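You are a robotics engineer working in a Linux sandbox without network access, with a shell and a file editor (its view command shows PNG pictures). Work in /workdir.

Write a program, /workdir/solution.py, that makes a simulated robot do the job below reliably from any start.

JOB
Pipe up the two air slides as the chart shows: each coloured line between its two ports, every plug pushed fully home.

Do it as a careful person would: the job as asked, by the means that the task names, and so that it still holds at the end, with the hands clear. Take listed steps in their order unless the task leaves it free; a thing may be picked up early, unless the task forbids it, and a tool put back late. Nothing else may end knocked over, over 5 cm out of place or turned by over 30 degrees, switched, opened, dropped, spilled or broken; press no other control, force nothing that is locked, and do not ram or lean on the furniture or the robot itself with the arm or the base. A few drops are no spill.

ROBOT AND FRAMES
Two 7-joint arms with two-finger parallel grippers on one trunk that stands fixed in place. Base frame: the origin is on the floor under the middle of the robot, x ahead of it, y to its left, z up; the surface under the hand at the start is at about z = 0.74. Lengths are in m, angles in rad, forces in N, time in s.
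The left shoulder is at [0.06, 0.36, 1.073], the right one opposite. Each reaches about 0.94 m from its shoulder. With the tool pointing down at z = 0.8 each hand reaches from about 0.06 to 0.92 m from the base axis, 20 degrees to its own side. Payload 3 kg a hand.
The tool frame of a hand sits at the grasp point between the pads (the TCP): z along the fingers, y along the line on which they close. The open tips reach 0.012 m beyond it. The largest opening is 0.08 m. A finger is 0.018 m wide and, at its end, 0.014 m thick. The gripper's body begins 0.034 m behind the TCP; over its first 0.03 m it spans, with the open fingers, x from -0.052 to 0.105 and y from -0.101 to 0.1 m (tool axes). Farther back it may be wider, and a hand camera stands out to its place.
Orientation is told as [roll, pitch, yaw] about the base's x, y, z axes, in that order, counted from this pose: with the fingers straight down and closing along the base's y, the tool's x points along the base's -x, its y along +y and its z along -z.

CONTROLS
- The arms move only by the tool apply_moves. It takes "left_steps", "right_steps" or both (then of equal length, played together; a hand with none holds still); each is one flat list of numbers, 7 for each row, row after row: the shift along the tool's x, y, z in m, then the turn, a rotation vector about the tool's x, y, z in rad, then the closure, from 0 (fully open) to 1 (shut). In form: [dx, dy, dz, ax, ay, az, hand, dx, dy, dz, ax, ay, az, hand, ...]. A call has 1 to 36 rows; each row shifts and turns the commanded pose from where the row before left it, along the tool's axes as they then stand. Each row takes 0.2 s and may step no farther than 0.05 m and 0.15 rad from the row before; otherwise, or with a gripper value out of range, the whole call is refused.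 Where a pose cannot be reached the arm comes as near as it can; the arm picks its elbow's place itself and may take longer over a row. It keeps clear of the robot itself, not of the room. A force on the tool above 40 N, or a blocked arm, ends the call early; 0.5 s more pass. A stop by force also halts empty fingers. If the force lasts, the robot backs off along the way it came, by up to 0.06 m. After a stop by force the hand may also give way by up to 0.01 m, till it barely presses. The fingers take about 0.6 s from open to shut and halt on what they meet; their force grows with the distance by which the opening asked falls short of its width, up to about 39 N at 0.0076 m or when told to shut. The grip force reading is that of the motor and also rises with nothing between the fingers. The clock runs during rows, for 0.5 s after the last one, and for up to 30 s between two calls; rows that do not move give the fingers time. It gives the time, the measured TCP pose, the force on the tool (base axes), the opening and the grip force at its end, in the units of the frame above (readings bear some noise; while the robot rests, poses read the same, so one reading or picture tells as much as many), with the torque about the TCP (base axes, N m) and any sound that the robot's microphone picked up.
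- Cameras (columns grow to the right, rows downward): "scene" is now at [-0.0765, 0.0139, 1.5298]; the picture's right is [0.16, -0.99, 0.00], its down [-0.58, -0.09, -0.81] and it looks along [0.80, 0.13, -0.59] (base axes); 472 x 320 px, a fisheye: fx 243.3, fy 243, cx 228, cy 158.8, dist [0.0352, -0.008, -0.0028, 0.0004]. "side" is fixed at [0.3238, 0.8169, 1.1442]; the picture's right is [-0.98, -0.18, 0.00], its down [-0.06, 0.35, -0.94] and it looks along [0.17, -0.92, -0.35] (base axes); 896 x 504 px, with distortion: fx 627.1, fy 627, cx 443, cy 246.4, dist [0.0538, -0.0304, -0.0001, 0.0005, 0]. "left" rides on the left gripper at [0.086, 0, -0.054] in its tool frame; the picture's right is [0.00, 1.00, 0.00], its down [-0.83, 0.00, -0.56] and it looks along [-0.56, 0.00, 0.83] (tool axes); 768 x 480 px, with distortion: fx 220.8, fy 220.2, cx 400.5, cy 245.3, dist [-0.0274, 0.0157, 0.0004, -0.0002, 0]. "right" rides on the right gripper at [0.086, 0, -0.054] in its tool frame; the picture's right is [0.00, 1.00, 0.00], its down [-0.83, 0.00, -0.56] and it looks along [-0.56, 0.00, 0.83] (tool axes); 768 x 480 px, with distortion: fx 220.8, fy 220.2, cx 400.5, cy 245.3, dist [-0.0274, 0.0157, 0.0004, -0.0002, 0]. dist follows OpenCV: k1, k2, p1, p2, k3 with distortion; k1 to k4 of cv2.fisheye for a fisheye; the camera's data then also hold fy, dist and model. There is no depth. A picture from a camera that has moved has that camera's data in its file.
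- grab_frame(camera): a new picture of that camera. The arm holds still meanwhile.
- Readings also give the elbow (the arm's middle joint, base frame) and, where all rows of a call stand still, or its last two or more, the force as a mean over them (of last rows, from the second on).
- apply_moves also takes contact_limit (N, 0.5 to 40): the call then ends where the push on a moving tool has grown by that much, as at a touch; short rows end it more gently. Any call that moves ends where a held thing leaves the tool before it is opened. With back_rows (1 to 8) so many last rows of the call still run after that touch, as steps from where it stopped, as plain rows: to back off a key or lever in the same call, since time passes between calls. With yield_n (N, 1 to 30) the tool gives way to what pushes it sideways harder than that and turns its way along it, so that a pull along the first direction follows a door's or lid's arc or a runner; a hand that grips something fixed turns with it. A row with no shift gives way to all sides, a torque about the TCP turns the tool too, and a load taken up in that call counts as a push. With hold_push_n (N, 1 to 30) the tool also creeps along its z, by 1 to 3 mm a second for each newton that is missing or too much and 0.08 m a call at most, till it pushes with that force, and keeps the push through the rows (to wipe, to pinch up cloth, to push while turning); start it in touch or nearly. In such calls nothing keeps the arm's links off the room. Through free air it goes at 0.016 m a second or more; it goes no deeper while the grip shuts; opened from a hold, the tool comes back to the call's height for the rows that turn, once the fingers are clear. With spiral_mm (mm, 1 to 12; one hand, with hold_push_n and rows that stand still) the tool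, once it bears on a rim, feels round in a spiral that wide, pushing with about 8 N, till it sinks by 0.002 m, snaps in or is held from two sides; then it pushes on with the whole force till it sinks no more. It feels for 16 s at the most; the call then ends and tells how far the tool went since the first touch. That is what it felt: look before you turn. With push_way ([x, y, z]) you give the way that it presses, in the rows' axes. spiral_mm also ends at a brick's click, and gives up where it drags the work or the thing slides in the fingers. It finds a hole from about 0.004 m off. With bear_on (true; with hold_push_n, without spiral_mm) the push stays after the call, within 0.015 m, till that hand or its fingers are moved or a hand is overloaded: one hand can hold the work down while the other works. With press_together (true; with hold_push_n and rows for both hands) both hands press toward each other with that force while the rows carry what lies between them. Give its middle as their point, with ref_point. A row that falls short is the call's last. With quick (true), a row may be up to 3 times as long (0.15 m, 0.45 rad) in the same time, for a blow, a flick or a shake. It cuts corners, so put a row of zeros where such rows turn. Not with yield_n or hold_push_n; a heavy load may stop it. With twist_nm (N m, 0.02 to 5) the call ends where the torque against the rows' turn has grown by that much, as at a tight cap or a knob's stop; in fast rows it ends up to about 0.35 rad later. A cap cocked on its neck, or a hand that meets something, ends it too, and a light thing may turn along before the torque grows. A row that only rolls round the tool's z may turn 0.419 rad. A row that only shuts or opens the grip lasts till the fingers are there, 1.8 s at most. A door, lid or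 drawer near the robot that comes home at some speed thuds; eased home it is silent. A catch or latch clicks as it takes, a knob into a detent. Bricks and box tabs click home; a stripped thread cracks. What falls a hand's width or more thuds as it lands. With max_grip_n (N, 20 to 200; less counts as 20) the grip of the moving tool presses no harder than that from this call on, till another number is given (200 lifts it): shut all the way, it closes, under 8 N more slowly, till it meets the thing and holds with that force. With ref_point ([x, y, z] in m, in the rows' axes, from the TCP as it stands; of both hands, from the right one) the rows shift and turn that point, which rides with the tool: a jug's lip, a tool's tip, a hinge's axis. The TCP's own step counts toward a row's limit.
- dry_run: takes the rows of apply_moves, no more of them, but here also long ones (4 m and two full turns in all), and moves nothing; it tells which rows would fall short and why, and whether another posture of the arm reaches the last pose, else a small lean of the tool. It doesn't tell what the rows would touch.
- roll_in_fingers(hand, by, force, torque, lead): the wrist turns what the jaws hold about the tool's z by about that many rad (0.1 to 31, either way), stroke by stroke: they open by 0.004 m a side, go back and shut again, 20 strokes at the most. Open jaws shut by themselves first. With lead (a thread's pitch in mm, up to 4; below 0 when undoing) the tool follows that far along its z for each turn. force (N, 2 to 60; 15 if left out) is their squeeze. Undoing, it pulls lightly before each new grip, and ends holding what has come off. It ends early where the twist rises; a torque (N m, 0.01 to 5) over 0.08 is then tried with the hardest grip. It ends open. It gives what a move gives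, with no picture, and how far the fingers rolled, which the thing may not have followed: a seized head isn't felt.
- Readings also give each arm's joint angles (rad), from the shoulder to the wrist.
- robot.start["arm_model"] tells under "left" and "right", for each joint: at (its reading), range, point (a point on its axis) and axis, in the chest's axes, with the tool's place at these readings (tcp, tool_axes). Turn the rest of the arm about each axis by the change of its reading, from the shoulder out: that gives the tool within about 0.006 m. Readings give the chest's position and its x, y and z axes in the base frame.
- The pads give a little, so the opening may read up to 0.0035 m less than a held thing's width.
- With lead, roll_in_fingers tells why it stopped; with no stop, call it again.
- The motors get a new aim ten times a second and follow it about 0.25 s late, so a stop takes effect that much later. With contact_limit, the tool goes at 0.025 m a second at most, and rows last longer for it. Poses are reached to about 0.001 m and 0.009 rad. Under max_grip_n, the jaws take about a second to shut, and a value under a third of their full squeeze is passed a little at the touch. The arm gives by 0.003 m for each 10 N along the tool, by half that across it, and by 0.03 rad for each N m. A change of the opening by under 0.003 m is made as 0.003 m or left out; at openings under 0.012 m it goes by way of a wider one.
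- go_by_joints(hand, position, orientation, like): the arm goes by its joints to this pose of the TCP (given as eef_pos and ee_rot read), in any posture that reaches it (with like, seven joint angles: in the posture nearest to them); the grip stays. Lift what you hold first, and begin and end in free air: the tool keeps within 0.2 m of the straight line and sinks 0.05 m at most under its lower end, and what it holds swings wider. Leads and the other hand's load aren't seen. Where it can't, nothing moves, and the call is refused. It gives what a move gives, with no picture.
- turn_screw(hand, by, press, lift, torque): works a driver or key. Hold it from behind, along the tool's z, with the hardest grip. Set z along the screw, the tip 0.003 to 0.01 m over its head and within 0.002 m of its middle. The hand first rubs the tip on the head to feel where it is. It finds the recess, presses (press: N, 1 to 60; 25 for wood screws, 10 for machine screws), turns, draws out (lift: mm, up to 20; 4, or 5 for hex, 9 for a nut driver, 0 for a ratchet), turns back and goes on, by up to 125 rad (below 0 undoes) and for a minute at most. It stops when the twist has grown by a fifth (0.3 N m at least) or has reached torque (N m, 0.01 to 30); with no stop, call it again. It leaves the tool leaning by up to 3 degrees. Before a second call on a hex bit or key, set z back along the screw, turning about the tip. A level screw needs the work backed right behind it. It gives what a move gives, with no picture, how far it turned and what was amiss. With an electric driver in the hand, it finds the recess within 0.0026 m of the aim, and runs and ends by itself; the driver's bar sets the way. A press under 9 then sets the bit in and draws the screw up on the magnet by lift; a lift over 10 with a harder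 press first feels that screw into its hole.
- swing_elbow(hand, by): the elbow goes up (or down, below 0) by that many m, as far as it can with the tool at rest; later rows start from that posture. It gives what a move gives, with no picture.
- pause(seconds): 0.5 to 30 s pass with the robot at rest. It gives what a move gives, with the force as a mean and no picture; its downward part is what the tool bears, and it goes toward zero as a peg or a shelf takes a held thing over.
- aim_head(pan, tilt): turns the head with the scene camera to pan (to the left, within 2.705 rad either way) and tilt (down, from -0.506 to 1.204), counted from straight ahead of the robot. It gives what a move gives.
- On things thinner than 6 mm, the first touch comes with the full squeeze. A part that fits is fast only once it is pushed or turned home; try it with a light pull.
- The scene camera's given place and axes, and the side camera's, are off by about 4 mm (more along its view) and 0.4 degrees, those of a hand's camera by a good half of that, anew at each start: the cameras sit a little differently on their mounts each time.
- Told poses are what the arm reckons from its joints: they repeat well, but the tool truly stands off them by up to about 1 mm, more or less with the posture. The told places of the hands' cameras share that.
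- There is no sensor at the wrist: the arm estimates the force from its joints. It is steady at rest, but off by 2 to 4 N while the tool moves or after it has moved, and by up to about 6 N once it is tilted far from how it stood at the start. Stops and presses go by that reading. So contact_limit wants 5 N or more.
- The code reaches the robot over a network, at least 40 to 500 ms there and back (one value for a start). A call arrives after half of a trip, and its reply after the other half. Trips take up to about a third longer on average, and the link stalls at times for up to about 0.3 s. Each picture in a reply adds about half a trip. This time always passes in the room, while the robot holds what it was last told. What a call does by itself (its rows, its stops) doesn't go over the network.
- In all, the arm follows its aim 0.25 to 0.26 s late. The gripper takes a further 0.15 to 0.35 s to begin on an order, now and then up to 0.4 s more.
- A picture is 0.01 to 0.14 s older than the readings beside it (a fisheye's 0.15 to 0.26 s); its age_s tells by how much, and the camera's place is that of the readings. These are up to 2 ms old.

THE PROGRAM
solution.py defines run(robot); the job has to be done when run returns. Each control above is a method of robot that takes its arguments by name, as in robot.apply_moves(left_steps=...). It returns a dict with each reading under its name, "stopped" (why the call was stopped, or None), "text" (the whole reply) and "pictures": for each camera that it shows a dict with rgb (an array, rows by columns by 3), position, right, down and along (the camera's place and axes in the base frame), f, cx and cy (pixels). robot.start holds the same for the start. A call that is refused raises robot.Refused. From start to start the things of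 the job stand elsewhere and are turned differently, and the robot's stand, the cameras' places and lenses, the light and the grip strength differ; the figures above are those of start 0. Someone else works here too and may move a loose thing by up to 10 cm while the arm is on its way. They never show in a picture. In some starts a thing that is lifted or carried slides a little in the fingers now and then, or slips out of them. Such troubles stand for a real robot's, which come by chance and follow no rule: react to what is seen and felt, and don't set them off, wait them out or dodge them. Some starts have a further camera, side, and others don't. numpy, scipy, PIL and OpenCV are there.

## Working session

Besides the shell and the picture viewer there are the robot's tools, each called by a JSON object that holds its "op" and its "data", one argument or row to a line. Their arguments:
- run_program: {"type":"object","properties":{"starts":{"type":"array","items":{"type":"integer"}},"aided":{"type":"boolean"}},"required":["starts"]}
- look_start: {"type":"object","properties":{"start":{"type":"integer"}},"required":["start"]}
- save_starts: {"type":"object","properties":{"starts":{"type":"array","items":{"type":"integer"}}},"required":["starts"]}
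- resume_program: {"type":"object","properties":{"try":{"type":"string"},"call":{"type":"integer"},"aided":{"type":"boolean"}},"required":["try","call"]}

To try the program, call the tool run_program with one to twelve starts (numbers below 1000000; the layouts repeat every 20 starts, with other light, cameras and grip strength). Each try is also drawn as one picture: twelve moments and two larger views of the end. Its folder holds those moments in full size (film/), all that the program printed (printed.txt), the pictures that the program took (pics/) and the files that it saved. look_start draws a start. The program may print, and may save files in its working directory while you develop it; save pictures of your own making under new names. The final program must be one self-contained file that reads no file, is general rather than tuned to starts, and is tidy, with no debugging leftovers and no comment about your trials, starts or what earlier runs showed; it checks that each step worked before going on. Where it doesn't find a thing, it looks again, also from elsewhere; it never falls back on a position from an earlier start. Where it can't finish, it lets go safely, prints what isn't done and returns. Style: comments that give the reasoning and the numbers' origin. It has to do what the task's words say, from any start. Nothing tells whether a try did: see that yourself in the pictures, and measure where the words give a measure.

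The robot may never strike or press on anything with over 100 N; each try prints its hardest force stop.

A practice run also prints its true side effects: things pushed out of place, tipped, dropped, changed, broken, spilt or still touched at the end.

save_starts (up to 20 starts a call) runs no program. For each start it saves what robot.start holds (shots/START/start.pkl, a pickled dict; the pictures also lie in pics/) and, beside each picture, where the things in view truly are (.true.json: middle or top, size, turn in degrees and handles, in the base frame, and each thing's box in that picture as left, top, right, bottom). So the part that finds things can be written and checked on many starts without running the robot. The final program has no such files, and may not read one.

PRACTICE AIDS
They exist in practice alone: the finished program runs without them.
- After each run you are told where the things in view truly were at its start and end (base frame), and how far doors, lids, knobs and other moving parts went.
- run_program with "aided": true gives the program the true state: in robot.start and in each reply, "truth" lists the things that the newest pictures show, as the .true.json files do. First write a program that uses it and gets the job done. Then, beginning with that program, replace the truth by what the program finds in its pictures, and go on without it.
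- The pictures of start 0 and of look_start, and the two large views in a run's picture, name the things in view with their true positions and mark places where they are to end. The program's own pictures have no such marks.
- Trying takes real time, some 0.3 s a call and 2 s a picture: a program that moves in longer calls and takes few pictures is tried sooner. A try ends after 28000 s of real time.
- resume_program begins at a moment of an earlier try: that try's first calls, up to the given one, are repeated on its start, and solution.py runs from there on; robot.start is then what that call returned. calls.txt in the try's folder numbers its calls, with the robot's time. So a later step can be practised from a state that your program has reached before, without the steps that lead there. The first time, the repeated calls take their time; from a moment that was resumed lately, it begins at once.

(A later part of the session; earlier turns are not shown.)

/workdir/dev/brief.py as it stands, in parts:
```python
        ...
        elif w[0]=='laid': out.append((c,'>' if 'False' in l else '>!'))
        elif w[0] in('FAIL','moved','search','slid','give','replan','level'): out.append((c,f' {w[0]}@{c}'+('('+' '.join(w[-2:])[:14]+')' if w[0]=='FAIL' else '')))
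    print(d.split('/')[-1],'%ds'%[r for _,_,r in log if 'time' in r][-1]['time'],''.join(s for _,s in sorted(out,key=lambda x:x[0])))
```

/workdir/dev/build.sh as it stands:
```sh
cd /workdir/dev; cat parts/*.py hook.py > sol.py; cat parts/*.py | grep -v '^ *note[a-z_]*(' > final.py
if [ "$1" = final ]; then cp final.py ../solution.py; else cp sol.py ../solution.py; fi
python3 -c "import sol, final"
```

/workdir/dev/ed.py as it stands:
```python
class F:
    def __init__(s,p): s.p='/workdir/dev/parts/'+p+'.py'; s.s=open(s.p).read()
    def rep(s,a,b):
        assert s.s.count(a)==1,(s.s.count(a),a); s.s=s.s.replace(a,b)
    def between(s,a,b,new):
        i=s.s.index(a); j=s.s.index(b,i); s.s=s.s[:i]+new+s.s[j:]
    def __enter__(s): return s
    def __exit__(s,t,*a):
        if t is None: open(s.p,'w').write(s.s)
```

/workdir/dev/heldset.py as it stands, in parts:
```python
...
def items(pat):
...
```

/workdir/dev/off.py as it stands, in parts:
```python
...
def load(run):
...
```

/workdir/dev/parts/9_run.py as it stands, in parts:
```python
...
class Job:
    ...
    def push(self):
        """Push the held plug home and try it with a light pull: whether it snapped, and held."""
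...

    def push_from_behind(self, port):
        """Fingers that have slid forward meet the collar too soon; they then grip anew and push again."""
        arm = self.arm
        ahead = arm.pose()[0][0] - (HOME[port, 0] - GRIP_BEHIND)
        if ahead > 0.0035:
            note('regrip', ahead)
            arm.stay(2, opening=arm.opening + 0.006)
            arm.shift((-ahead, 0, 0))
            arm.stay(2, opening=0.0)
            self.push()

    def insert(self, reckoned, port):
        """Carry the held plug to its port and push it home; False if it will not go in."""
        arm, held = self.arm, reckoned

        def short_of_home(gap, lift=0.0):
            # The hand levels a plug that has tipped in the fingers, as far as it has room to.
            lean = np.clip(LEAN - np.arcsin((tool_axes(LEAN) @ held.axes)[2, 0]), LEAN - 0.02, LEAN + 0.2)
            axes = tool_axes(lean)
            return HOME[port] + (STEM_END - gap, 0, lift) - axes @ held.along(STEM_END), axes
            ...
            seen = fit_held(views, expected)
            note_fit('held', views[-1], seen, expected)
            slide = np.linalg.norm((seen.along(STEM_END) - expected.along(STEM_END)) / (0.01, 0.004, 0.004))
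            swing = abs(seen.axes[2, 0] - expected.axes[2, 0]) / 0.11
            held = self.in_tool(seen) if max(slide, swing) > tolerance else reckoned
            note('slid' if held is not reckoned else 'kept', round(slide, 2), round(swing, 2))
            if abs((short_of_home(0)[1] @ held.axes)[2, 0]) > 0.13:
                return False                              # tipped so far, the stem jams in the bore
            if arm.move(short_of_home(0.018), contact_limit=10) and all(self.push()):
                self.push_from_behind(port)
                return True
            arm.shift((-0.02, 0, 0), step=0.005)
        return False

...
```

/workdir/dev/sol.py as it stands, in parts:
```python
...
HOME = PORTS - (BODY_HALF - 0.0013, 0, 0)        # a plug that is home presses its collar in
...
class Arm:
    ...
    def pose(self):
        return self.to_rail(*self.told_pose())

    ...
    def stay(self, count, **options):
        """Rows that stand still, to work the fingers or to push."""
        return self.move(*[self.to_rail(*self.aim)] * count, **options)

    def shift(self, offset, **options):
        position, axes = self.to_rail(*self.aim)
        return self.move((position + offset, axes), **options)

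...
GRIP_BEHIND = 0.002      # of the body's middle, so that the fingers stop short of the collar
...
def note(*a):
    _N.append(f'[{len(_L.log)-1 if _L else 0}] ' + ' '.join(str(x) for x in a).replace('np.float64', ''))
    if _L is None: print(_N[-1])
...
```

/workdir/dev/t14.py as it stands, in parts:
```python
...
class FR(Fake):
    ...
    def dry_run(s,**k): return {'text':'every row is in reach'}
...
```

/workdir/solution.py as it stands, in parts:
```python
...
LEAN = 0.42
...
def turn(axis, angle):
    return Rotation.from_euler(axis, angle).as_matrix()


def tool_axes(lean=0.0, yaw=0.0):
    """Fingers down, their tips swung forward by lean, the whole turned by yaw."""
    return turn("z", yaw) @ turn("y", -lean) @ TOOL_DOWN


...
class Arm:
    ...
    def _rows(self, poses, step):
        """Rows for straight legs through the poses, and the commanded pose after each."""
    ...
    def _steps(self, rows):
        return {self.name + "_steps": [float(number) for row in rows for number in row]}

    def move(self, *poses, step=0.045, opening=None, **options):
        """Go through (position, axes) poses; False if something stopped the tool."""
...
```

```bash
cd /workdir/dev; python3 resume.py 014_start89 388 1
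```

```text
scene 389 [(385, 'grab_frame'), (386, 'apply_moves'), (387, 'grab_frame'), (388, 'apply_moves'), (389, 'grab_frame')]
```

{"op": "resume_program", "data": {
  "try": "014_start89",
  "call": 388,
  "aided": true
}}

```text
start 89: the program ran to its end; ended at 667 s after 61 calls; force stops 1, the hardest at 40 N; side effects: none; picture: runs/016_start89/film.png
truly, at the start (base frame, m): yellow air line middle [0.376, 0.273, 0.743]; yellow plug middle [0.485, 0.34, 0.748], turned -77.0 degrees; yellow plug middle [0.504, 0.258, 0.748], turned -77.0 degrees; red air line middle [0.422, 0.217, 0.744]; red plug middle [0.547, 0.185, 0.748], turned -123.0 degrees; red plug middle [0.501, 0.115, 0.748], turned -124.0 degrees; green air line middle [0.446, 0.058, 0.745]; green plug middle [0.567, 0.114, 0.748], turned -93.0 degrees; green plug middle [0.563, 0.031, 0.748], turned -93.0 degrees; blue air line middle [0.417, -0.039, 0.743]; blue plug middle [0.541, -0.006, 0.748], turned -94.0 degrees; blue plug middle [0.535, -0.089, 0.748], turned -94.0 degrees; black air line middle [0.431, -0.316, 0.743]; black plug middle [0.501, -0.207, 0.748], turned -52.0 degrees; black plug middle [0.553, -0.273, 0.748], turned -52.0 degrees; piping chart middle [0.876, -0.034, 0.873], turned -88.0 degrees
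truly, at the end (base frame, m): yellow air line middle [0.356, 0.266, 0.743]; yellow plug middle [0.481, 0.333, 0.748], turned -72.0 degrees; yellow plug middle [0.471, 0.231, 0.748], turned -87.0 degrees; red air line middle [0.491, 0.201, 0.764]; red plug middle [0.61, 0.247, 0.786], turned -90.0 degrees; red plug middle [0.61, 0.155, 0.786], turned -90.0 degrees; green air line middle [0.531, -0.117, 0.775]; green plug middle [0.61, 0.055, 0.786], turned -90.0 degrees; green plug middle [0.611, -0.283, 0.786], turned -90.0 degrees; blue air line middle [0.492, -0.09, 0.761]; blue plug middle [0.61, -0.045, 0.786], turned -90.0 degrees; blue plug middle [0.611, -0.135, 0.786], turned -90.0 degrees; black air line middle [0.503, -0.111, 0.766]; black plug middle [0.61, 0.005, 0.786], turned -90.0 degrees; black plug middle [0.611, -0.227, 0.786], turned -90.0 degrees
Trying again: the plug could not be brought home.
[9] PORT 3 left yellow [-0.1101  0.2723  0.008 ] 0.3 q 1.08 body 0.31 [0.0171 0.0131]  0.0 ahead 0.03 clean yaw 0.3 0
[13]   hover q 1.04 d [-0.   0.1 -0.2] [ 0.01  0.07 -0.  ] tip [ 0.1 -0.1 -2. ] true_err [ 0.5 -0.6 -0.1]
[13] dip 0.0 0.0
[18] grip 0.017 41.7 [0.0007 0.0003 0.0004] [-0.1009  0.2997 -1.3   ]
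[26]   held q 0.62 d [-8.8 -0.1  3.1] [-0.2  -0.08  0.02] tip [-8.9  0.5  5.2] true_err [-4.1 -0.2  3. ]
[26] slid 1.59 0.76
[28] push False [-0.009   0.0951  0.0554] [-4.3026  0.8877 -2.8   ] 0.017 611.2
[29] tug True 0.0 [ 2.4     0.0069 -3.2   ]
[37]   held q 0.72 d [-6.4 -0.1  1.5] [-0.13 -0.05 -0.  ] tip [-6.3 -0.2  2.8] true_err [-1.2 -0.7  2.1]
[37] slid 0.94 0.43
[39] push False [-0.0094  0.0951  0.0554] [-3.2966 -1.2094 -1.6   ] 0.017 624.5
[40] tug True 0.0 [ 2.7048 -1.6923 -2.7   ]
[48]   held q 0.78 d [-4.9 -0.   0.2] [-0.06  0.03  0.  ] tip [-4.9 -0.  -0.6] true_err [ 0.4 -1.1 -0.3]
[48] kept 0.51 0.31
[50] push False [-0.009   0.095   0.0555] [-1.7003  0.0951 -2.2   ] 0.017 636.9
[51] tug True 0.0 [ 1.6     0.0046 -2.1   ]
[53] FAIL relay True 0.017 [-0.7983 -0.6023 -1.5   ] [-0.0282  0.095   0.0546] None
[55] laid [-0.1493  0.2218  0.0796] False [-0.5989 -0.4017 -1.6   ]
[56] FAIL the plug could not be brought home
cpu 3 fails 2
```

```bash
cd /workdir/dev; python3 - <<'E'
from ed import F
with F('9_run') as f:
    f.rep('''and all(self.push()):
                self.push_from_behind(port)
''','''and self.seat(port):
''')
    f.between('    def push_from_behind','    def insert','''    def seat(self, port):
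        """Push the held plug in; whether it has snapped home and holds."""
        arm = self.arm
        snapped, fast = self.push()
        # Fingers that are 5 mm too far forward on the plug meet the collar; they then take it anew.
        ahead = arm.pose()[0][0] - (HOME[port, 0] - GRIP_BEHIND)
        if fast and 0.0035 < ahead < 0.0075:
            note('regrip', ahead)
            arm.stay(2, opening=arm.opening + 0.006)
            arm.shift((-ahead, 0, 0))
            arm.stay(2, opening=0.0)
            snapped_now, fast = self.push()
            snapped |= snapped_now
        return snapped and fast

''')
E
sed -i "s/'replan','level'/'replan','regrip','flat'/" brief.py; sh build.sh; python3 resume.py 014_start89 388 1
```

```text
scene 389 [(385, 'grab_frame'), (386, 'apply_moves'), (387, 'grab_frame'), (388, 'apply_moves'), (389, 'grab_frame')]
```

{"op": "resume_program", "data": {
  "try": "014_start89",
  "call": 388,
  "aided": true
}}

```text
start 89: the program ran to its end; ended at 637 s after 41 calls; force stops 0; side effects: none; picture: runs/017_start89/film.png
truly, at the start (base frame, m): yellow air line middle [0.376, 0.273, 0.743]; yellow plug middle [0.485, 0.34, 0.748], turned -77.0 degrees; yellow plug middle [0.504, 0.258, 0.748], turned -77.0 degrees; red air line middle [0.422, 0.217, 0.744]; red plug middle [0.547, 0.185, 0.748], turned -123.0 degrees; red plug middle [0.501, 0.115, 0.748], turned -124.0 degrees; green air line middle [0.446, 0.058, 0.745]; green plug middle [0.567, 0.114, 0.748], turned -93.0 degrees; green plug middle [0.563, 0.031, 0.748], turned -93.0 degrees; blue air line middle [0.417, -0.039, 0.743]; blue plug middle [0.541, -0.006, 0.748], turned -94.0 degrees; blue plug middle [0.535, -0.089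, 0.748], turned -94.0 degrees; black air line middle [0.431, -0.316, 0.743]; black plug middle [0.501, -0.207, 0.748], turned -52.0 degrees; black plug middle [0.553, -0.273, 0.748], turned -52.0 degrees; piping chart middle [0.876, -0.034, 0.873], turned -88.0 degrees
truly, at the end (base frame, m): yellow air line middle [0.455, 0.181, 0.753]; yellow plug middle [0.488, 0.342, 0.748], turned -40.0 degrees; yellow plug middle [0.61, 0.105, 0.786], turned -89.0 degrees; red air line middle [0.495, 0.18, 0.765]; red plug middle [0.61, 0.247, 0.786], turned -90.0 degrees; red plug middle [0.61, 0.155, 0.786], turned -90.0 degrees; green air line middle [0.531, -0.117, 0.775]; green plug middle [0.61, 0.055, 0.786], turned -90.0 degrees; green plug middle [0.611, -0.283, 0.786], turned -90.0 degrees; blue air line middle [0.492, -0.09, 0.761]; blue plug middle [0.61, -0.045, 0.786], turned -90.0 degrees; blue plug middle [0.611, -0.135, 0.786], turned -90.0 degrees; black air line middle [0.503, -0.111, 0.766]; black plug middle [0.61, 0.005, 0.786], turned -90.0 degrees; black plug middle [0.611, -0.227, 0.786], turned -90.0 degrees; piping chart middle [0.876, -0.034, 0.873], turned -88.0 degrees
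[9] PORT 3 left yellow [-0.1102  0.2722  0.008 ] 0.3 q 1.08 body 0.32 [0.0171 0.0131]  0.0 ahead 0.03 clean yaw 0.3 0
[13]   hover q 1.04 d [-0.1  0.2 -0. ] [0.03 0.07 0.  ] tip [-0.1  0.1 -1.9] true_err [ 0.3 -0.7  0.1]
[13] dip 0.0 0.0
[18] grip 0.017 41.7 [0.0007 0.0004 0.0004] [-0.7029  0.998  -1.5   ]
[26]   held q 0.72 d [-6.3  0.3  0.6] [ 0.01  0.   -0.03] tip [-6.4 -0.5  0.5] true_err [-1.7 -0.5  0.8]
[26] kept 0.66 0.02
[28] push True [-0.0092  0.0951  0.0556] [-2.0994 -0.206  -2.6   ] 0.017 606.3
[29] tug True 0.0 [ 0.6011 -0.3983 -2.5   ]
[30] regrip 0.004990575666040338
[34] push False [-0.0124  0.0947  0.0552] [-1.5    -0.0043 -2.9   ] 0.017 621.1
[35] tug True 0.0 [ 1.5011 -0.3957 -2.8   ]
cpu 2 fails 0
```

```bash
cd /workdir/runs; python3 - <<'E'
import pickle,glob,numpy as np
for run,a,b in (('014_start64',412,434),('014_start114',484,518)):
    log=pickle.load(open(run+'/log.pkl','rb')); print(run)
    for c in range(a,b):
        n,kw,r=log[c]
        if n in('apply_moves','go_by_joints'):
            h='left' if 'left_steps' in kw else 'right'
            print(c,h[0],np.round(r[h+'_eef_pos'],3),np.round(r[h+'_ee_rot'][1:],2),np.round(r[h+'_joint angles'],2),'REACH'*('out of reach' in r['text']))
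E
awk -F'[][]' '$2>=412 && $2<=460' 014_start64/notes.txt | grep -E 'PORT|held|push' | cut -c1-160;  awk -F'[][]' '$2>=480 && $2<=520' 014_start114/notes.txt | grep -E 'PORT|held|push'| cut -c1-160; python3 -c "
import pickle
s=pickle.load(open('/workdir/shots/0/start.pkl','rb')); m=s['arm_model']['right']; print(m if not isinstance(m,dict) else {k:v for k,v in m.items()})"
```

```text
014_start64
414 r [ 0.48  -0.246  0.844] [-0.42  0.85] [ 0.08  0.16  0.3   2.61  1.54  0.14 -2.  ] 
415 r [ 0.495 -0.229  0.794] [-0.42  0.85] [ 0.08  0.38  0.32  2.43  1.87  0.08 -2.35] 
416 r [ 0.5   -0.223  0.776] [-0.42  0.85] [ 0.12  0.44  0.27  2.37  1.96  0.08 -2.44] 
418 r [ 0.505 -0.218  0.761] [-0.42  0.85] [ 0.16  0.5   0.23  2.32  2.02  0.09 -2.5 ] 
419 r [ 0.506 -0.217  0.757] [-0.42  0.85] [ 0.17  0.51  0.22  2.31  2.04  0.09 -2.52] 
420 r [ 0.52  -0.202  0.756] [-0.42  0.85] [ 0.17  0.54  0.25  2.26  1.98  0.06 -2.45] 
421 r [ 0.519 -0.202  0.756] [-0.42  0.85] [ 0.18  0.54  0.25  2.26  1.98  0.06 -2.46] 
422 r [ 0.506 -0.217  0.758] [-0.42  0.85] [ 0.18  0.51  0.22  2.31  2.03  0.1  -2.51] 
423 r [ 0.488 -0.237  0.816] [-0.42  0.85] [ 0.04  0.29  0.35  2.51  1.72  0.09 -2.19] 
424 r [ 0.595 -0.046  0.817] [-0.42  0.01] [ 0.6   0.83  0.13  1.51  2.45 -0.57 -1.94] 
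425 r [ 0.595 -0.046  0.817] [-0.42  0.01] [ 0.6   0.83  0.13  1.51  2.45 -0.57 -1.94] 
427 r [ 0.624 -0.045  0.811] [-0.42 -0.  ] [ 0.7   0.93 -0.12  1.32  2.86 -0.57 -2.28] 
429 r [ 0.633 -0.046  0.794] [-0.42 -0.  ] [ 0.68  0.98 -0.1   1.26  2.84 -0.57 -2.28] 
431 r [ 0.637 -0.046  0.794] [-0.42  0.  ] [ 0.67  1.   -0.09  1.24  2.84 -0.58 -2.29] 
432 r [ 0.637 -0.046  0.794] [-0.42  0.  ] [ 0.67  0.99 -0.09  1.24  2.84 -0.58 -2.29] REACH
433 r [ 0.633 -0.047  0.794] [-0.42  0.  ] [ 0.67  0.98 -0.1   1.26  2.84 -0.57 -2.28] 
014_start114
484 r [ 0.521 -0.087  0.874] [ 0.39 -0.01] [0.3  0.43 0.18 1.99 0.12 1.08 0.42] 
486 r [ 0.45  -0.155  0.874] [0.4 0. ] [0.25 0.21 0.18 2.33 0.16 0.98 0.32] 
488 r [ 0.52  -0.226  0.875] [ 0.4 -0. ] [0.16 0.3  0.09 2.17 0.09 1.06 0.2 ] 
490 r [ 0.519 -0.156  0.874] [ 0.4 -0. ] [0.23 0.36 0.14 2.1  0.11 1.07 0.31] 
493 r [ 0.436 -0.188  0.844] [-0.42  0.91] [-0.37  0.22  0.93  2.61  1.8  -0.02 -2.19] 
494 r [ 0.45  -0.17   0.794] [-0.42  0.91] [ 0.1   0.39  0.43  2.41  2.24  0.02 -2.67] 
495 r [ 0.456 -0.164  0.776] [-0.42  0.91] [ 0.2   0.44  0.33  2.36  2.3   0.04 -2.73] 
497 r [ 0.46  -0.159  0.762] [-0.42  0.91] [ 0.26  0.49  0.27  2.33  2.34  0.06 -2.76] 
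498 r [ 0.46  -0.157  0.757] [-0.42  0.91] [ 0.28  0.5   0.25  2.31  2.35  0.07 -2.77] 
499 r [ 0.46  -0.157  0.757] [-0.42  0.91] [ 0.28  0.5   0.25  2.31  2.35  0.07 -2.77] 
500 r [ 0.444 -0.178  0.816] [-0.42  0.91] [-0.08  0.32  0.62  2.48  2.12 -0.02 -2.55] 
501 r [0.546 0.004 0.818] [-0.42  0.  ] [ 0.82  0.82 -0.    1.54  2.56 -0.57 -1.87] 
502 r [0.546 0.004 0.818] [-0.42  0.  ] [ 0.82  0.82 -0.    1.54  2.56 -0.57 -1.87] 
504 r [0.575 0.003 0.813] [-0.42  0.  ] [ 0.86  0.9  -0.17  1.38  2.86 -0.58 -2.15] 
506 r [0.584 0.004 0.795] [-0.42  0.  ] [ 0.84  0.96 -0.16  1.32  2.84 -0.58 -2.15] 
508 r [0.588 0.003 0.795] [-0.43 -0.  ] [ 0.83  0.96 -0.15  1.32  2.84 -0.56 -2.15] 
509 r [0.588 0.003 0.795] [-0.43 -0.  ] [ 0.83  0.96 -0.15  1.32  2.84 -0.56 -2.15] REACH
510 r [0.585 0.002 0.794] [-0.42  0.  ] [ 0.83  0.96 -0.15  1.32  2.84 -0.57 -2.14] 
511 r [0.586 0.003 0.794] [-0.42  0.  ] [ 0.83  0.96 -0.15  1.31  2.84 -0.58 -2.15] 
512 r [0.567 0.004 0.796] [-0.42 -0.  ] [ 0.87  0.92 -0.16  1.4   2.82 -0.56 -2.1 ] 
513 r [0.546 0.006 0.82 ] [-0.41  0.  ] [ 0.92  0.84 -0.18  1.48  2.83 -0.58 -2.09] 
515 r [0.575 0.002 0.812] [-0.43  0.  ] [ 0.85  0.89 -0.14  1.4   2.81 -0.57 -2.12] 
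517 r [0.579 0.002 0.803] [-0.42  0.  ] [ 0.83  0.92 -0.13  1.36  2.81 -0.57 -2.12] REACH
[413] PORT 5 right black [-0.1495 -0.16    0.008 ] 0.84 q 1.08 body 0.2 [0.0171 0.0171]  0.0 ahead -0.02 clean yaw 0.84 0
[430]   held q 0.58 d [ 0.4 -0.3 -0.5] [0.03 0.   0.01] tip [ 0.4  0.1 -0.6] true_err [ 1.  -0.1 -0.3]
[432] push False [-0.0336 -0.0056  0.0537] [0.2005 0.4998 0.4   ] 0.0173 654.2
[441]   held q 0.60 d [ 0.3 -0.4 -0.3] [-0.03  0.04  0.  ] tip [ 0.3 -0.4 -1.4] true_err [ 0.3 -0.2  0. ]
[443] push False [-0.021  -0.0048  0.053 ] [1.0029 2.6989 0.5   ] 0.0173 673.5
[452]   held q 0.63 d [-0.9 -0.3  0.6] [-0.1 -0.   0. ] tip [-1.  -0.3  0.7] true_err [-0.7  0.4  0.4]
[454] push False [-0.0342 -0.0072  0.0536] [ 1.5034  3.1984 -1.6   ] 0.0173 694.0
[492] PORT 5 right black [-0.1594 -0.1645  0.008 ] 0.91 q 1.1 body 0.0 [0.0171 0.0171]  0.0 ahead 0.0 clean yaw 0.91 0
[507]   held q 0.60 d [ 0.1 -0.1  0.4] [-0.01 -0.01 -0.  ] tip [ 0.1 -0.1  0.7] true_err [ 0.2 -0.2  0.6]
[509] push False [-0.0326 -0.0062  0.0546] [ 0.6    -0.4001  1.3   ] 0.017 890.4
{'at': [0.1295, -0.01152, 0.08378, 2.04064, 0.00052, 1.11387, 0.21293], 'range': [[-2.86234, 2.86234], [-1.72788, 1.72788], [-2.86234, 2.86234], [0.10472, 3.03687], [-2.86234, 2.86234], [-0.57596, 3.12414], [-3.64774, 2.07694]], 'point': [[0.06, -0.36, 0.0], [0.06, -0.36, 0.0], [0.0564, -0.3605, 0.316], [0.137, -0.343, 0.3169], [0.5093, -0.2625, 0.221], [0.5093, -0.2625, 0.221], [0.5952, -0.244, 0.1139]], 'axis': [[0.0, 0.0, 1.0], [-0.1292, 0.9916, 0.0], [-0.0114, -0.0015, 0.9999], [-0.2117, 0.9773, -0.001], [0.8765, 0.1894, -0.4425], [-0.2115, 0.9774, -0.0005], [-0.0013, -0.0008, -1.0]], 'slides': [False, False, False, False, False, False, False], 'tcp': [0.595, -0.244, 0.0139], 'tool_axes': [[-1.0, -0.0002, 0.0013], [-0.0002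, 1.0, -0.0008], [-0.0013, -0.0008, -1.0]]}
```

```bash
cd /workdir/dev; python3 resume.py 014_start114 500 0 "_x(j)"; cat >> ../solution.py <<'E'
def _x(j):
    arm=j.arm; arm.closure=1.0; p,ax=arm.pose(); A=tool_axes(LEAN)
    st=(np.array([-0.074,-0.005,0.078]),A); end=(np.array([-0.012,-0.005,0.054]),A)
    vias=[(n,(p,ax@turn(a,t))) for n,a,t in (('0','x',0),('x+','x',.25),('x-','x',-.25),('y+','y',.25),('y-','y',-.25))]+[('yaw0',(p,A))]
    good=[]
    for n,v in vias:
        rows,_=arm._rows((v,st,end),0.1); t=arm.robot.dry_run(**arm._steps(rows))['text']; print(n,t[:330].replace('\n',' | '))
        if 'every row is in reach' in t: good.append((n,v))
    for n,v in good[:1]:
        for q in (v,st): arm.move(q,step=0.03,contact_limit=12); print(n,arm.reply['right_joint angles'],arm.reply['stopped'])
E
```

```text
scene 491 [(497, 'apply_moves'), (498, 'apply_moves'), (499, 'apply_moves'), (500, 'apply_moves'), (501, 'apply_moves')]
```

{"op": "resume_program", "data": {
  "try": "014_start114",
  "call": 500
}}

```text
start 114: the program ran to its end; ended at 874 s after 8 calls; force stops 0; side effects: black line a is still touched; picture: runs/018_start114/film.png
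truly, at the start (base frame, m): yellow air line middle [0.423, 0.375, 0.743]; yellow plug middle [0.552, 0.38, 0.748], turned -107.0 degrees; yellow plug middle [0.527, 0.299, 0.748], turned -107.0 degrees; red air line middle [0.387, 0.089, 0.744]; red plug middle [0.516, 0.103, 0.748], turned -104.0 degrees; red plug middle [0.495, 0.019, 0.748], turned -100.0 degrees; green air line middle [0.459, 0.002, 0.743]; green plug middle [0.579, 0.045, 0.748], turned -96.0 degrees; green plug middle [0.582, -0.039, 0.748], turned -89.0 degrees; blue air line middle [0.461, -0.028, 0.744]; blue plug middle [0.588, 0.003, 0.748], turned -96.0 degrees; blue plug middle [0.577, -0.081, 0.748], turned -97.0 degrees; black air line middle [0.439, -0.304, 0.743]; black plug middle [0.524, -0.208, 0.748], turned -60.0 degrees; black plug middle [0.565, -0.281, 0.748], turned -60.0 degrees
truly, at the end (base frame, m): yellow air line middle [0.499, 0.205, 0.762]; yellow plug middle [0.61, 0.303, 0.786], turned -90.0 degrees; yellow plug middle [0.61, 0.105, 0.786], turned -90.0 degrees; red air line middle [0.491, 0.205, 0.762]; red plug middle [0.61, 0.247, 0.786], turned -90.0 degrees; red plug middle [0.61, 0.155, 0.786], turned -90.0 degrees; green air line middle [0.481, -0.029, 0.756]; green plug middle [0.61, 0.055, 0.786], turned -90.0 degrees; green plug middle [0.56, -0.041, 0.749], turned -53.0 degrees; blue air line middle [0.501, -0.051, 0.752]; blue plug middle [0.609, -0.045, 0.748], turned -127.0 degrees; blue plug middle [0.611, -0.135, 0.786], turned -90.0 degrees; black air line middle [0.476, -0.122, 0.771]; black plug middle [0.55, 0.005, 0.808], turned -89.0 degrees; black plug middle [0.611, -0.227, 0.786], turned -90.0 degrees; piping chart middle [0.86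, 0.096, 0.873], turned -100.0 degrees
0 every row is in reach
x+ every row is in reach
x- every row is in reach
y+ every row is in reach
y- every row is in reach
yaw0 every row is in reach
0 [-0.073, 0.323, 0.616, 2.475, 2.121, -0.019, -2.55] None
0 [0.81, 0.82, 0.005, 1.532, 2.552, -0.572, -1.866] None

cpu 1 fails 0
```

```bash
cd /workdir/dev; sh build.sh; ls; ls parts; wc -l parts/*; cat build.sh
```

```text
a.png
b.png
base.py
brief.py
build.sh
cal0.pkl
calls.py
cam.py
collect_run.py
dec.py
drift.py
ed.py
final.py
held.pkl
held.py
held2.pkl
heldset.py
hook.py
lay.pkl
lint.py
mkheld.py
mkheld2.py
off.py
parts
parts_009
parts_010
parts_011
parts_012
parts_013
parts_014
qual.py
resume.py
rs.py
scenes.png
seq.py
sol.py
t1.py
t10.py
t11.py
t12.py
t13.py
t14.py
t15.py
t16.py
t17.py
t18.py
t19.py
t2.py
t20.py
t21.py
t22.py
t23.py
t24.py
t25.py
t26.py
t27.pkl
t27.py
t28.py
t29.py
t3.py
t30.py
t4.py
t5.py
t6.py
t7.py
t8.py
t9.py
wr0.png
wr1.png
1_head.py
2_view.py
3_arm.py
4_rail.py
5_chart.py
6_plugs.py
7_plan.py
9_run.py
   88 parts/1_head.py
   94 parts/2_view.py
  190 parts/3_arm.py
  112 parts/4_rail.py
   63 parts/5_chart.py
  307 parts/6_plugs.py
  288 parts/7_plan.py
  495 parts/9_run.py
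 1637 total
cd /workdir/dev; cat parts/*.py hook.py > sol.py; cat parts/*.py | grep -v '^ *note[a-z_]*(' > final.py
if [ "$1" = final ]; then cp final.py ../solution.py; else cp sol.py ../solution.py; fi
python3 -c "import sol, final"
```

```bash
cd /workdir/dev; cat parts/1_head.py parts/3_arm.py
```

```text
"""Pipe up the two air slides as the chart shows.

The hand cameras find the row of ten ports, read the chart behind it and map the loose
lines.  The plugs are then taken one at a time, in an order that keeps the others
uncovered, measured in the fingers, pushed home and tried with a light pull.

Once the ports are found, all places are in the rail frame: its origin lies on the bench
under the middle of the row, level with the ports' mouths; x points into the ports, y to
the left and z up.  Units are m, rad and N.
"""
import contextlib
import copy
import itertools
from collections import Counter, namedtuple
from functools import cache, cached_property

import cv2
import numpy as np
from scipy import ndimage
from scipy.optimize import least_squares
from scipy.spatial import cKDTree
from scipy.spatial.transform import Rotation

# --- The parts, as measured in calibrated close-ups -----------------------------------
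PORT_NAMES = ("slide A OPEN", "slide A SHUT", "valve 1", "valve 2", "valve 3", "valve 4",
              "valve P", "supply AIR", "slide B OPEN", "slide B SHUT")
PORT_HEIGHT = 0.046
PORTS = np.array([(0.0, y, PORT_HEIGHT) for y in
                  (0.293, 0.237, 0.145, 0.095, 0.045, -0.005, -0.055, -0.145, -0.237, -0.293)])
COLLAR_INNER, COLLAR_OUTER = 0.0045, 0.0085      # radii of a port's blue ring
# A plug is a hexagonal body with a stem in front and a brass ferrule behind.  Its pose is
# that of the body's middle, with x toward the stem.
BODY_HALF, BODY_RADIUS, AXIS_HEIGHT = 0.0135, 0.00905, 0.008
STEM_END, FERRULE_END = 0.0255, -0.0223
FERRULE_RADII = (0.0045, 0.0057)
HOME = PORTS - (BODY_HALF - 0.0013, 0, 0)        # a plug that is home presses its collar in
TUBE_LENGTH, TUBE_STEP = 0.39, 0.008             # a tube's course is kept in such steps

# Hues (degrees) of the lines once the bench is balanced to grey; black goes by darkness.
HUES = {"yellow": 45.0, "red": 3.0, "green": 134.0, "blue": 223.0}
COLOURS = (*HUES, "black")

# --- The robot, from its description ---------------------------------------------------
BENCH_Z = 0.74                                   # rough; the ports tell it exactly
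MAX_OPENING = 0.08
TOOL_DOWN = np.diag([-1.0, 1.0, -1.0])
CAMERA_POSITION = np.array([0.086, 0.0, -0.054])                  # in the tool frame
CAMERA_AXES = np.array([(0, 1, 0), (-0.8268, 0, -0.5625), (-0.5625, 0, 0.8268)]).T
PAD_MIDDLE = (0.0047, 0.0021)    # of a dark finger pad: outward of its face, beyond the TCP
FINGER_HALF_WIDTH, FINGER_THICKNESS, FINGER_REACH = 0.009, 0.014, 0.012
SHOULDER = np.array([0.06, 0.36, 1.073])         # the left one
WRIST_BACK, WRIST_REACH = 0.207, 0.77            # from the TCP; from the shoulder, elbow still bent
SIDES = {"left": 1.0, "right": -1.0}
# Leaning back this far keeps the gripper's body off the solenoids and the regulator's knob
# at a port, and still keeps the hand camera 2 cm above the bench when a plug is picked up.
LEAN = 0.42


class Failure(Exception):
    """A step that did not work, and may be tried again."""


class Stuck(Exception):
    """The job cannot safely go on."""


def turn(axis, angle):
    return Rotation.from_euler(axis, angle).as_matrix()


def tool_axes(lean=0.0, yaw=0.0):
    """Fingers down, their tips swung forward by lean, the whole turned by yaw."""
    return turn("z", yaw) @ turn("y", -lean) @ TOOL_DOWN


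def ramp(value, low, high):
    return np.clip((value - low) / (high - low), 0.0, 1.0)


def sample(image, pixels, outside=0.0):
    """Bilinear values of an image at an array of (column, row) places."""
    flat = np.clip(pixels, -1e4, 1e4).astype(np.float32).reshape(-1, 2)
    count = len(flat)
    flat = np.resize(flat, (count // 1024 + 1, 1024, 2))     # remap takes no long rows
    values = cv2.remap(image, flat, None, cv2.INTER_LINEAR, borderValue=outside)
    return values.reshape(-1, *image.shape[2:])[:count].reshape(pixels.shape[:-1] + image.shape[2:])


# ======================================================================================
# Arms
# ======================================================================================
class Arm:
    """One arm, moved in the rail frame as its own camera sees it."""

    def __init__(self, robot, name):
        self.robot, self.name, self.side = robot, name, SIDES[name]
        self.rail = np.array([0.0, 0.0, BENCH_Z, 0.0])    # origin and yaw in the base frame
        self.mount = np.zeros(6)                          # the camera's shift and twist
        self.bias = np.zeros(3)                           # told tool less told camera places
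        self.reply = robot.start
        # Rows count from the commanded pose, which the readings do not tell, so it is kept.
        self.aim = self.told_pose()
        self.closure = float(np.clip(1 - self.opening / MAX_OPENING, 0, 1))
        self.heard_pop = False                            # a plug was pulled out of its port

    @property
    def opening(self):
        return self.reply[self.name + "_gripper_width"]

    @property
    def force(self):
        return np.array(self.reply[self.name + "_ft_force"]) @ turn("z", self.rail[3])

    def heard(self, sound):
        return any("heard" in line and sound in line for line in self.reply["text"].splitlines())

    def told_pose(self):
        return (np.array(self.reply[self.name + "_eef_pos"], float),
                turn("xyz", self.reply[self.name + "_ee_rot"]) @ TOOL_DOWN)

    def pose(self):
        return self.to_rail(*self.told_pose())

    def to_rail(self, position, axes):
        back = turn("z", -self.rail[3])
        return back @ (position - self.rail[:3]), back @ axes

    def to_base(self, position, axes):
        forth = turn("z", self.rail[3])
        return self.rail[:3] + forth @ np.asarray(position, float), forth @ axes

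    def _rows(self, poses, step):
        """Rows for straight legs through the poses, and the commanded pose after each."""
        position, axes = self.aim
        rows, aims = [], []
        for pose in poses:
            goal, goal_axes = self.to_base(*pose)
            shift, swing = goal - position, Rotation.from_matrix(axes.T @ goal_axes).as_rotvec()
            count = max(1, int(np.ceil(max(np.linalg.norm(shift) / step, np.linalg.norm(swing) / 0.14))))
            for _ in range(count):
                rows.append([*(axes.T @ shift / count), *(swing / count), self.closure])
                position = position + shift / count
                axes = axes @ Rotation.from_rotvec(swing / count).as_matrix()
                aims.append((position, axes))
        return rows, aims

    def _steps(self, rows):
        return {self.name + "_steps": [float(number) for row in rows for number in row]}

    def move(self, *poses, step=0.045, opening=None, **options):
        """Go through (position, axes) poses; False if something stopped the tool."""
        if opening is not None:
            self.closure = 1 - opening / MAX_OPENING
        rows, aims = self._rows(poses, step)
        for first in range(0, len(rows), 36):
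            self.reply = self.robot.apply_moves(**self._steps(rows[first:first + 36]), **options)
            self.heard_pop |= self.heard("pop")
            if self.reply["stopped"] or "out of reach" in self.reply["text"]:
                self.aim = self.told_pose()
                return False
            self.aim = aims[first:first + 36][-1]
        return True

    def stretch(self, position, axes):
        """How far the wrist is from the shoulder in a pose."""
        position, axes = self.to_base(position, axes)
        return np.linalg.norm(position - WRIST_BACK * axes[:, 2] - SHOULDER * (1, self.side, 1))

    def reaches(self, *poses):
        rows, _ = self._rows(poses, 0.1)
        return "every row is in reach" in self.robot.dry_run(**self._steps(rows))["text"]

    def stay(self, count, **options):
        """Rows that stand still, to work the fingers or to push."""
        return self.move(*[self.to_rail(*self.aim)] * count, **options)

    def shift(self, offset, **options):
        position, axes = self.to_rail(*self.aim)
        return self.move((position + offset, axes), **options)

    def settle(self, pose, **options):
        """Go to a pose and come to rest, since a picture is older than the pose told with it."""
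        if not self.move(pose, pose, **options):
            return False
        # Each stop under load leaves the kept aim a little off; it is eased back to the readings.
        (position, axes), (told, told_axes) = self.aim, self.told_pose()
        self.aim = (position + told) / 2, Rotation.from_matrix([axes, told_axes]).mean().as_matrix()
        return True

    def give_way(self):
        """Go with the pull of a tube that is caught on the hand, but not into the blocks."""
        position, axes = self.pose()
        x, y = position[:2] + 0.05 * self.force[:2] / max(np.linalg.norm(self.force[:2]), 6.0)
        note('give way', position, self.force)
        self.move(((min(x, max(position[0], -0.06)), y, position[2]), axes), step=0.01, contact_limit=10)

    def rise(self, height, opening=None):
        """Draw the fingers back until they are at least so high."""
        for _ in range(4):
            position, axes = self.pose()
            if self.shift(max(height - position[2], 0) * axes[:, 2] / axes[2, 2], step=0.02, opening=opening,
                          contact_limit=8):
                return
            self.give_way()

    def let_go(self):
        """Open only a little among the lines; over them wider, lest a plug stay jammed askew."""
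        self.stay(2, opening=min(self.opening + 0.012, MAX_OPENING) if self.closure == 1 else None)
        self.rise(min(self.pose()[0][2] + 0.025, 0.125))
        self.rise(0.125, opening=0.05)

    def shake_off(self):
        """Drop a loop that may hang round a finger, which it does only while it is taut."""
        for sideways in (0.06, -0.12):
            if not self.shift((0, self.side * sideways, 0), opening=MAX_OPENING, contact_limit=8):
                self.give_way()

    def look(self):
        return View(self, self.robot.grab_frame(camera=self.name)["pictures"][self.name])

    def look_from(self, position, axes):
        for options in ({}, *[{"contact_limit": 12}] * 4):
            self.settle((position, axes), opening=MAX_OPENING, **options)
            if not self.reply["stopped"]:
                return self.look()
            self.give_way()
            self.shake_off()
        raise Stuck(f"the {self.name} hand is caught")

    def look_down(self, x, y):
        """A picture from 0.22 m over (x, y); the finger tips then pass over all the blocks.

        Where the arm is too short, the camera stays back and looks ahead instead.
        """
        for back in np.arange(0.0, 0.15, 0.01):
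            axes = tool_axes(-0.4 * ramp(back, 0.08, 0.0))
            position = (x - back, y, 0.218) - axes @ CAMERA_POSITION
            if self.stretch(position, axes) < WRIST_REACH:
                break
        return self.look_from(position, axes)

    @property
    def flipped(self):
        """Whether the wrist has rolled over, as it may where it passes through straight."""
        return abs(self.reply[self.name + "_joint angles"][4]) > np.pi / 2

    @property
    def twisted(self):
        """Whether the posture is a dead end: the elbow drifts sideways from move to move."""
        return self.flipped or abs(self.reply[self.name + "_joint angles"][2]) > 0.8

    def untwist(self, back):
        """Go by the joints to the upright posture, so far behind where the tool now is."""
        position = self.told_pose()[0] - (back, 0, 0)
        swing = float(-np.arctan2(*(position - SHOULDER * (1, self.side, 1))[1::-1]))
        note('untwist', self.name, position, self.reply[self.name + "_joint angles"])
        with contextlib.suppress(self.robot.Refused):
            self.reply = self.robot.go_by_joints(hand=self.name, position=position.tolist(),
                                                 orientation=[0.0, 0.0, 0.0],
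                                                 like=[swing, 0.2, 0.0, 2.2, 0.0, 0.8, swing])
            self.aim = self.told_pose()
        note('untwisted', self.reply[self.name + "_joint angles"])

    def park(self):
        """Up and out to its own side, clear of the other arm, and with the elbow upright."""
        (x, y, _), axes = self.pose()
        # A flipped wrist only gets up there by leaning back further.
        self.move(((min(x, -0.13), y, 0.23), axes @ turn("y", -0.25 * self.flipped)))
        rest = np.array([0.53, self.rail[1] + 0.56 * self.side, BENCH_Z + 0.23])
        for attempt, back in enumerate((0.0, 0.0, 0.04, 0.07)):
            if attempt or self.flipped:
                self.untwist(back)
            if self.move(self.to_rail(rest, tool_axes())) and not self.twisted:
                return
        if np.linalg.norm(self.told_pose()[0] - rest) > 0.05:
            raise Stuck(f"the {self.name} arm cannot get out of the way")
```

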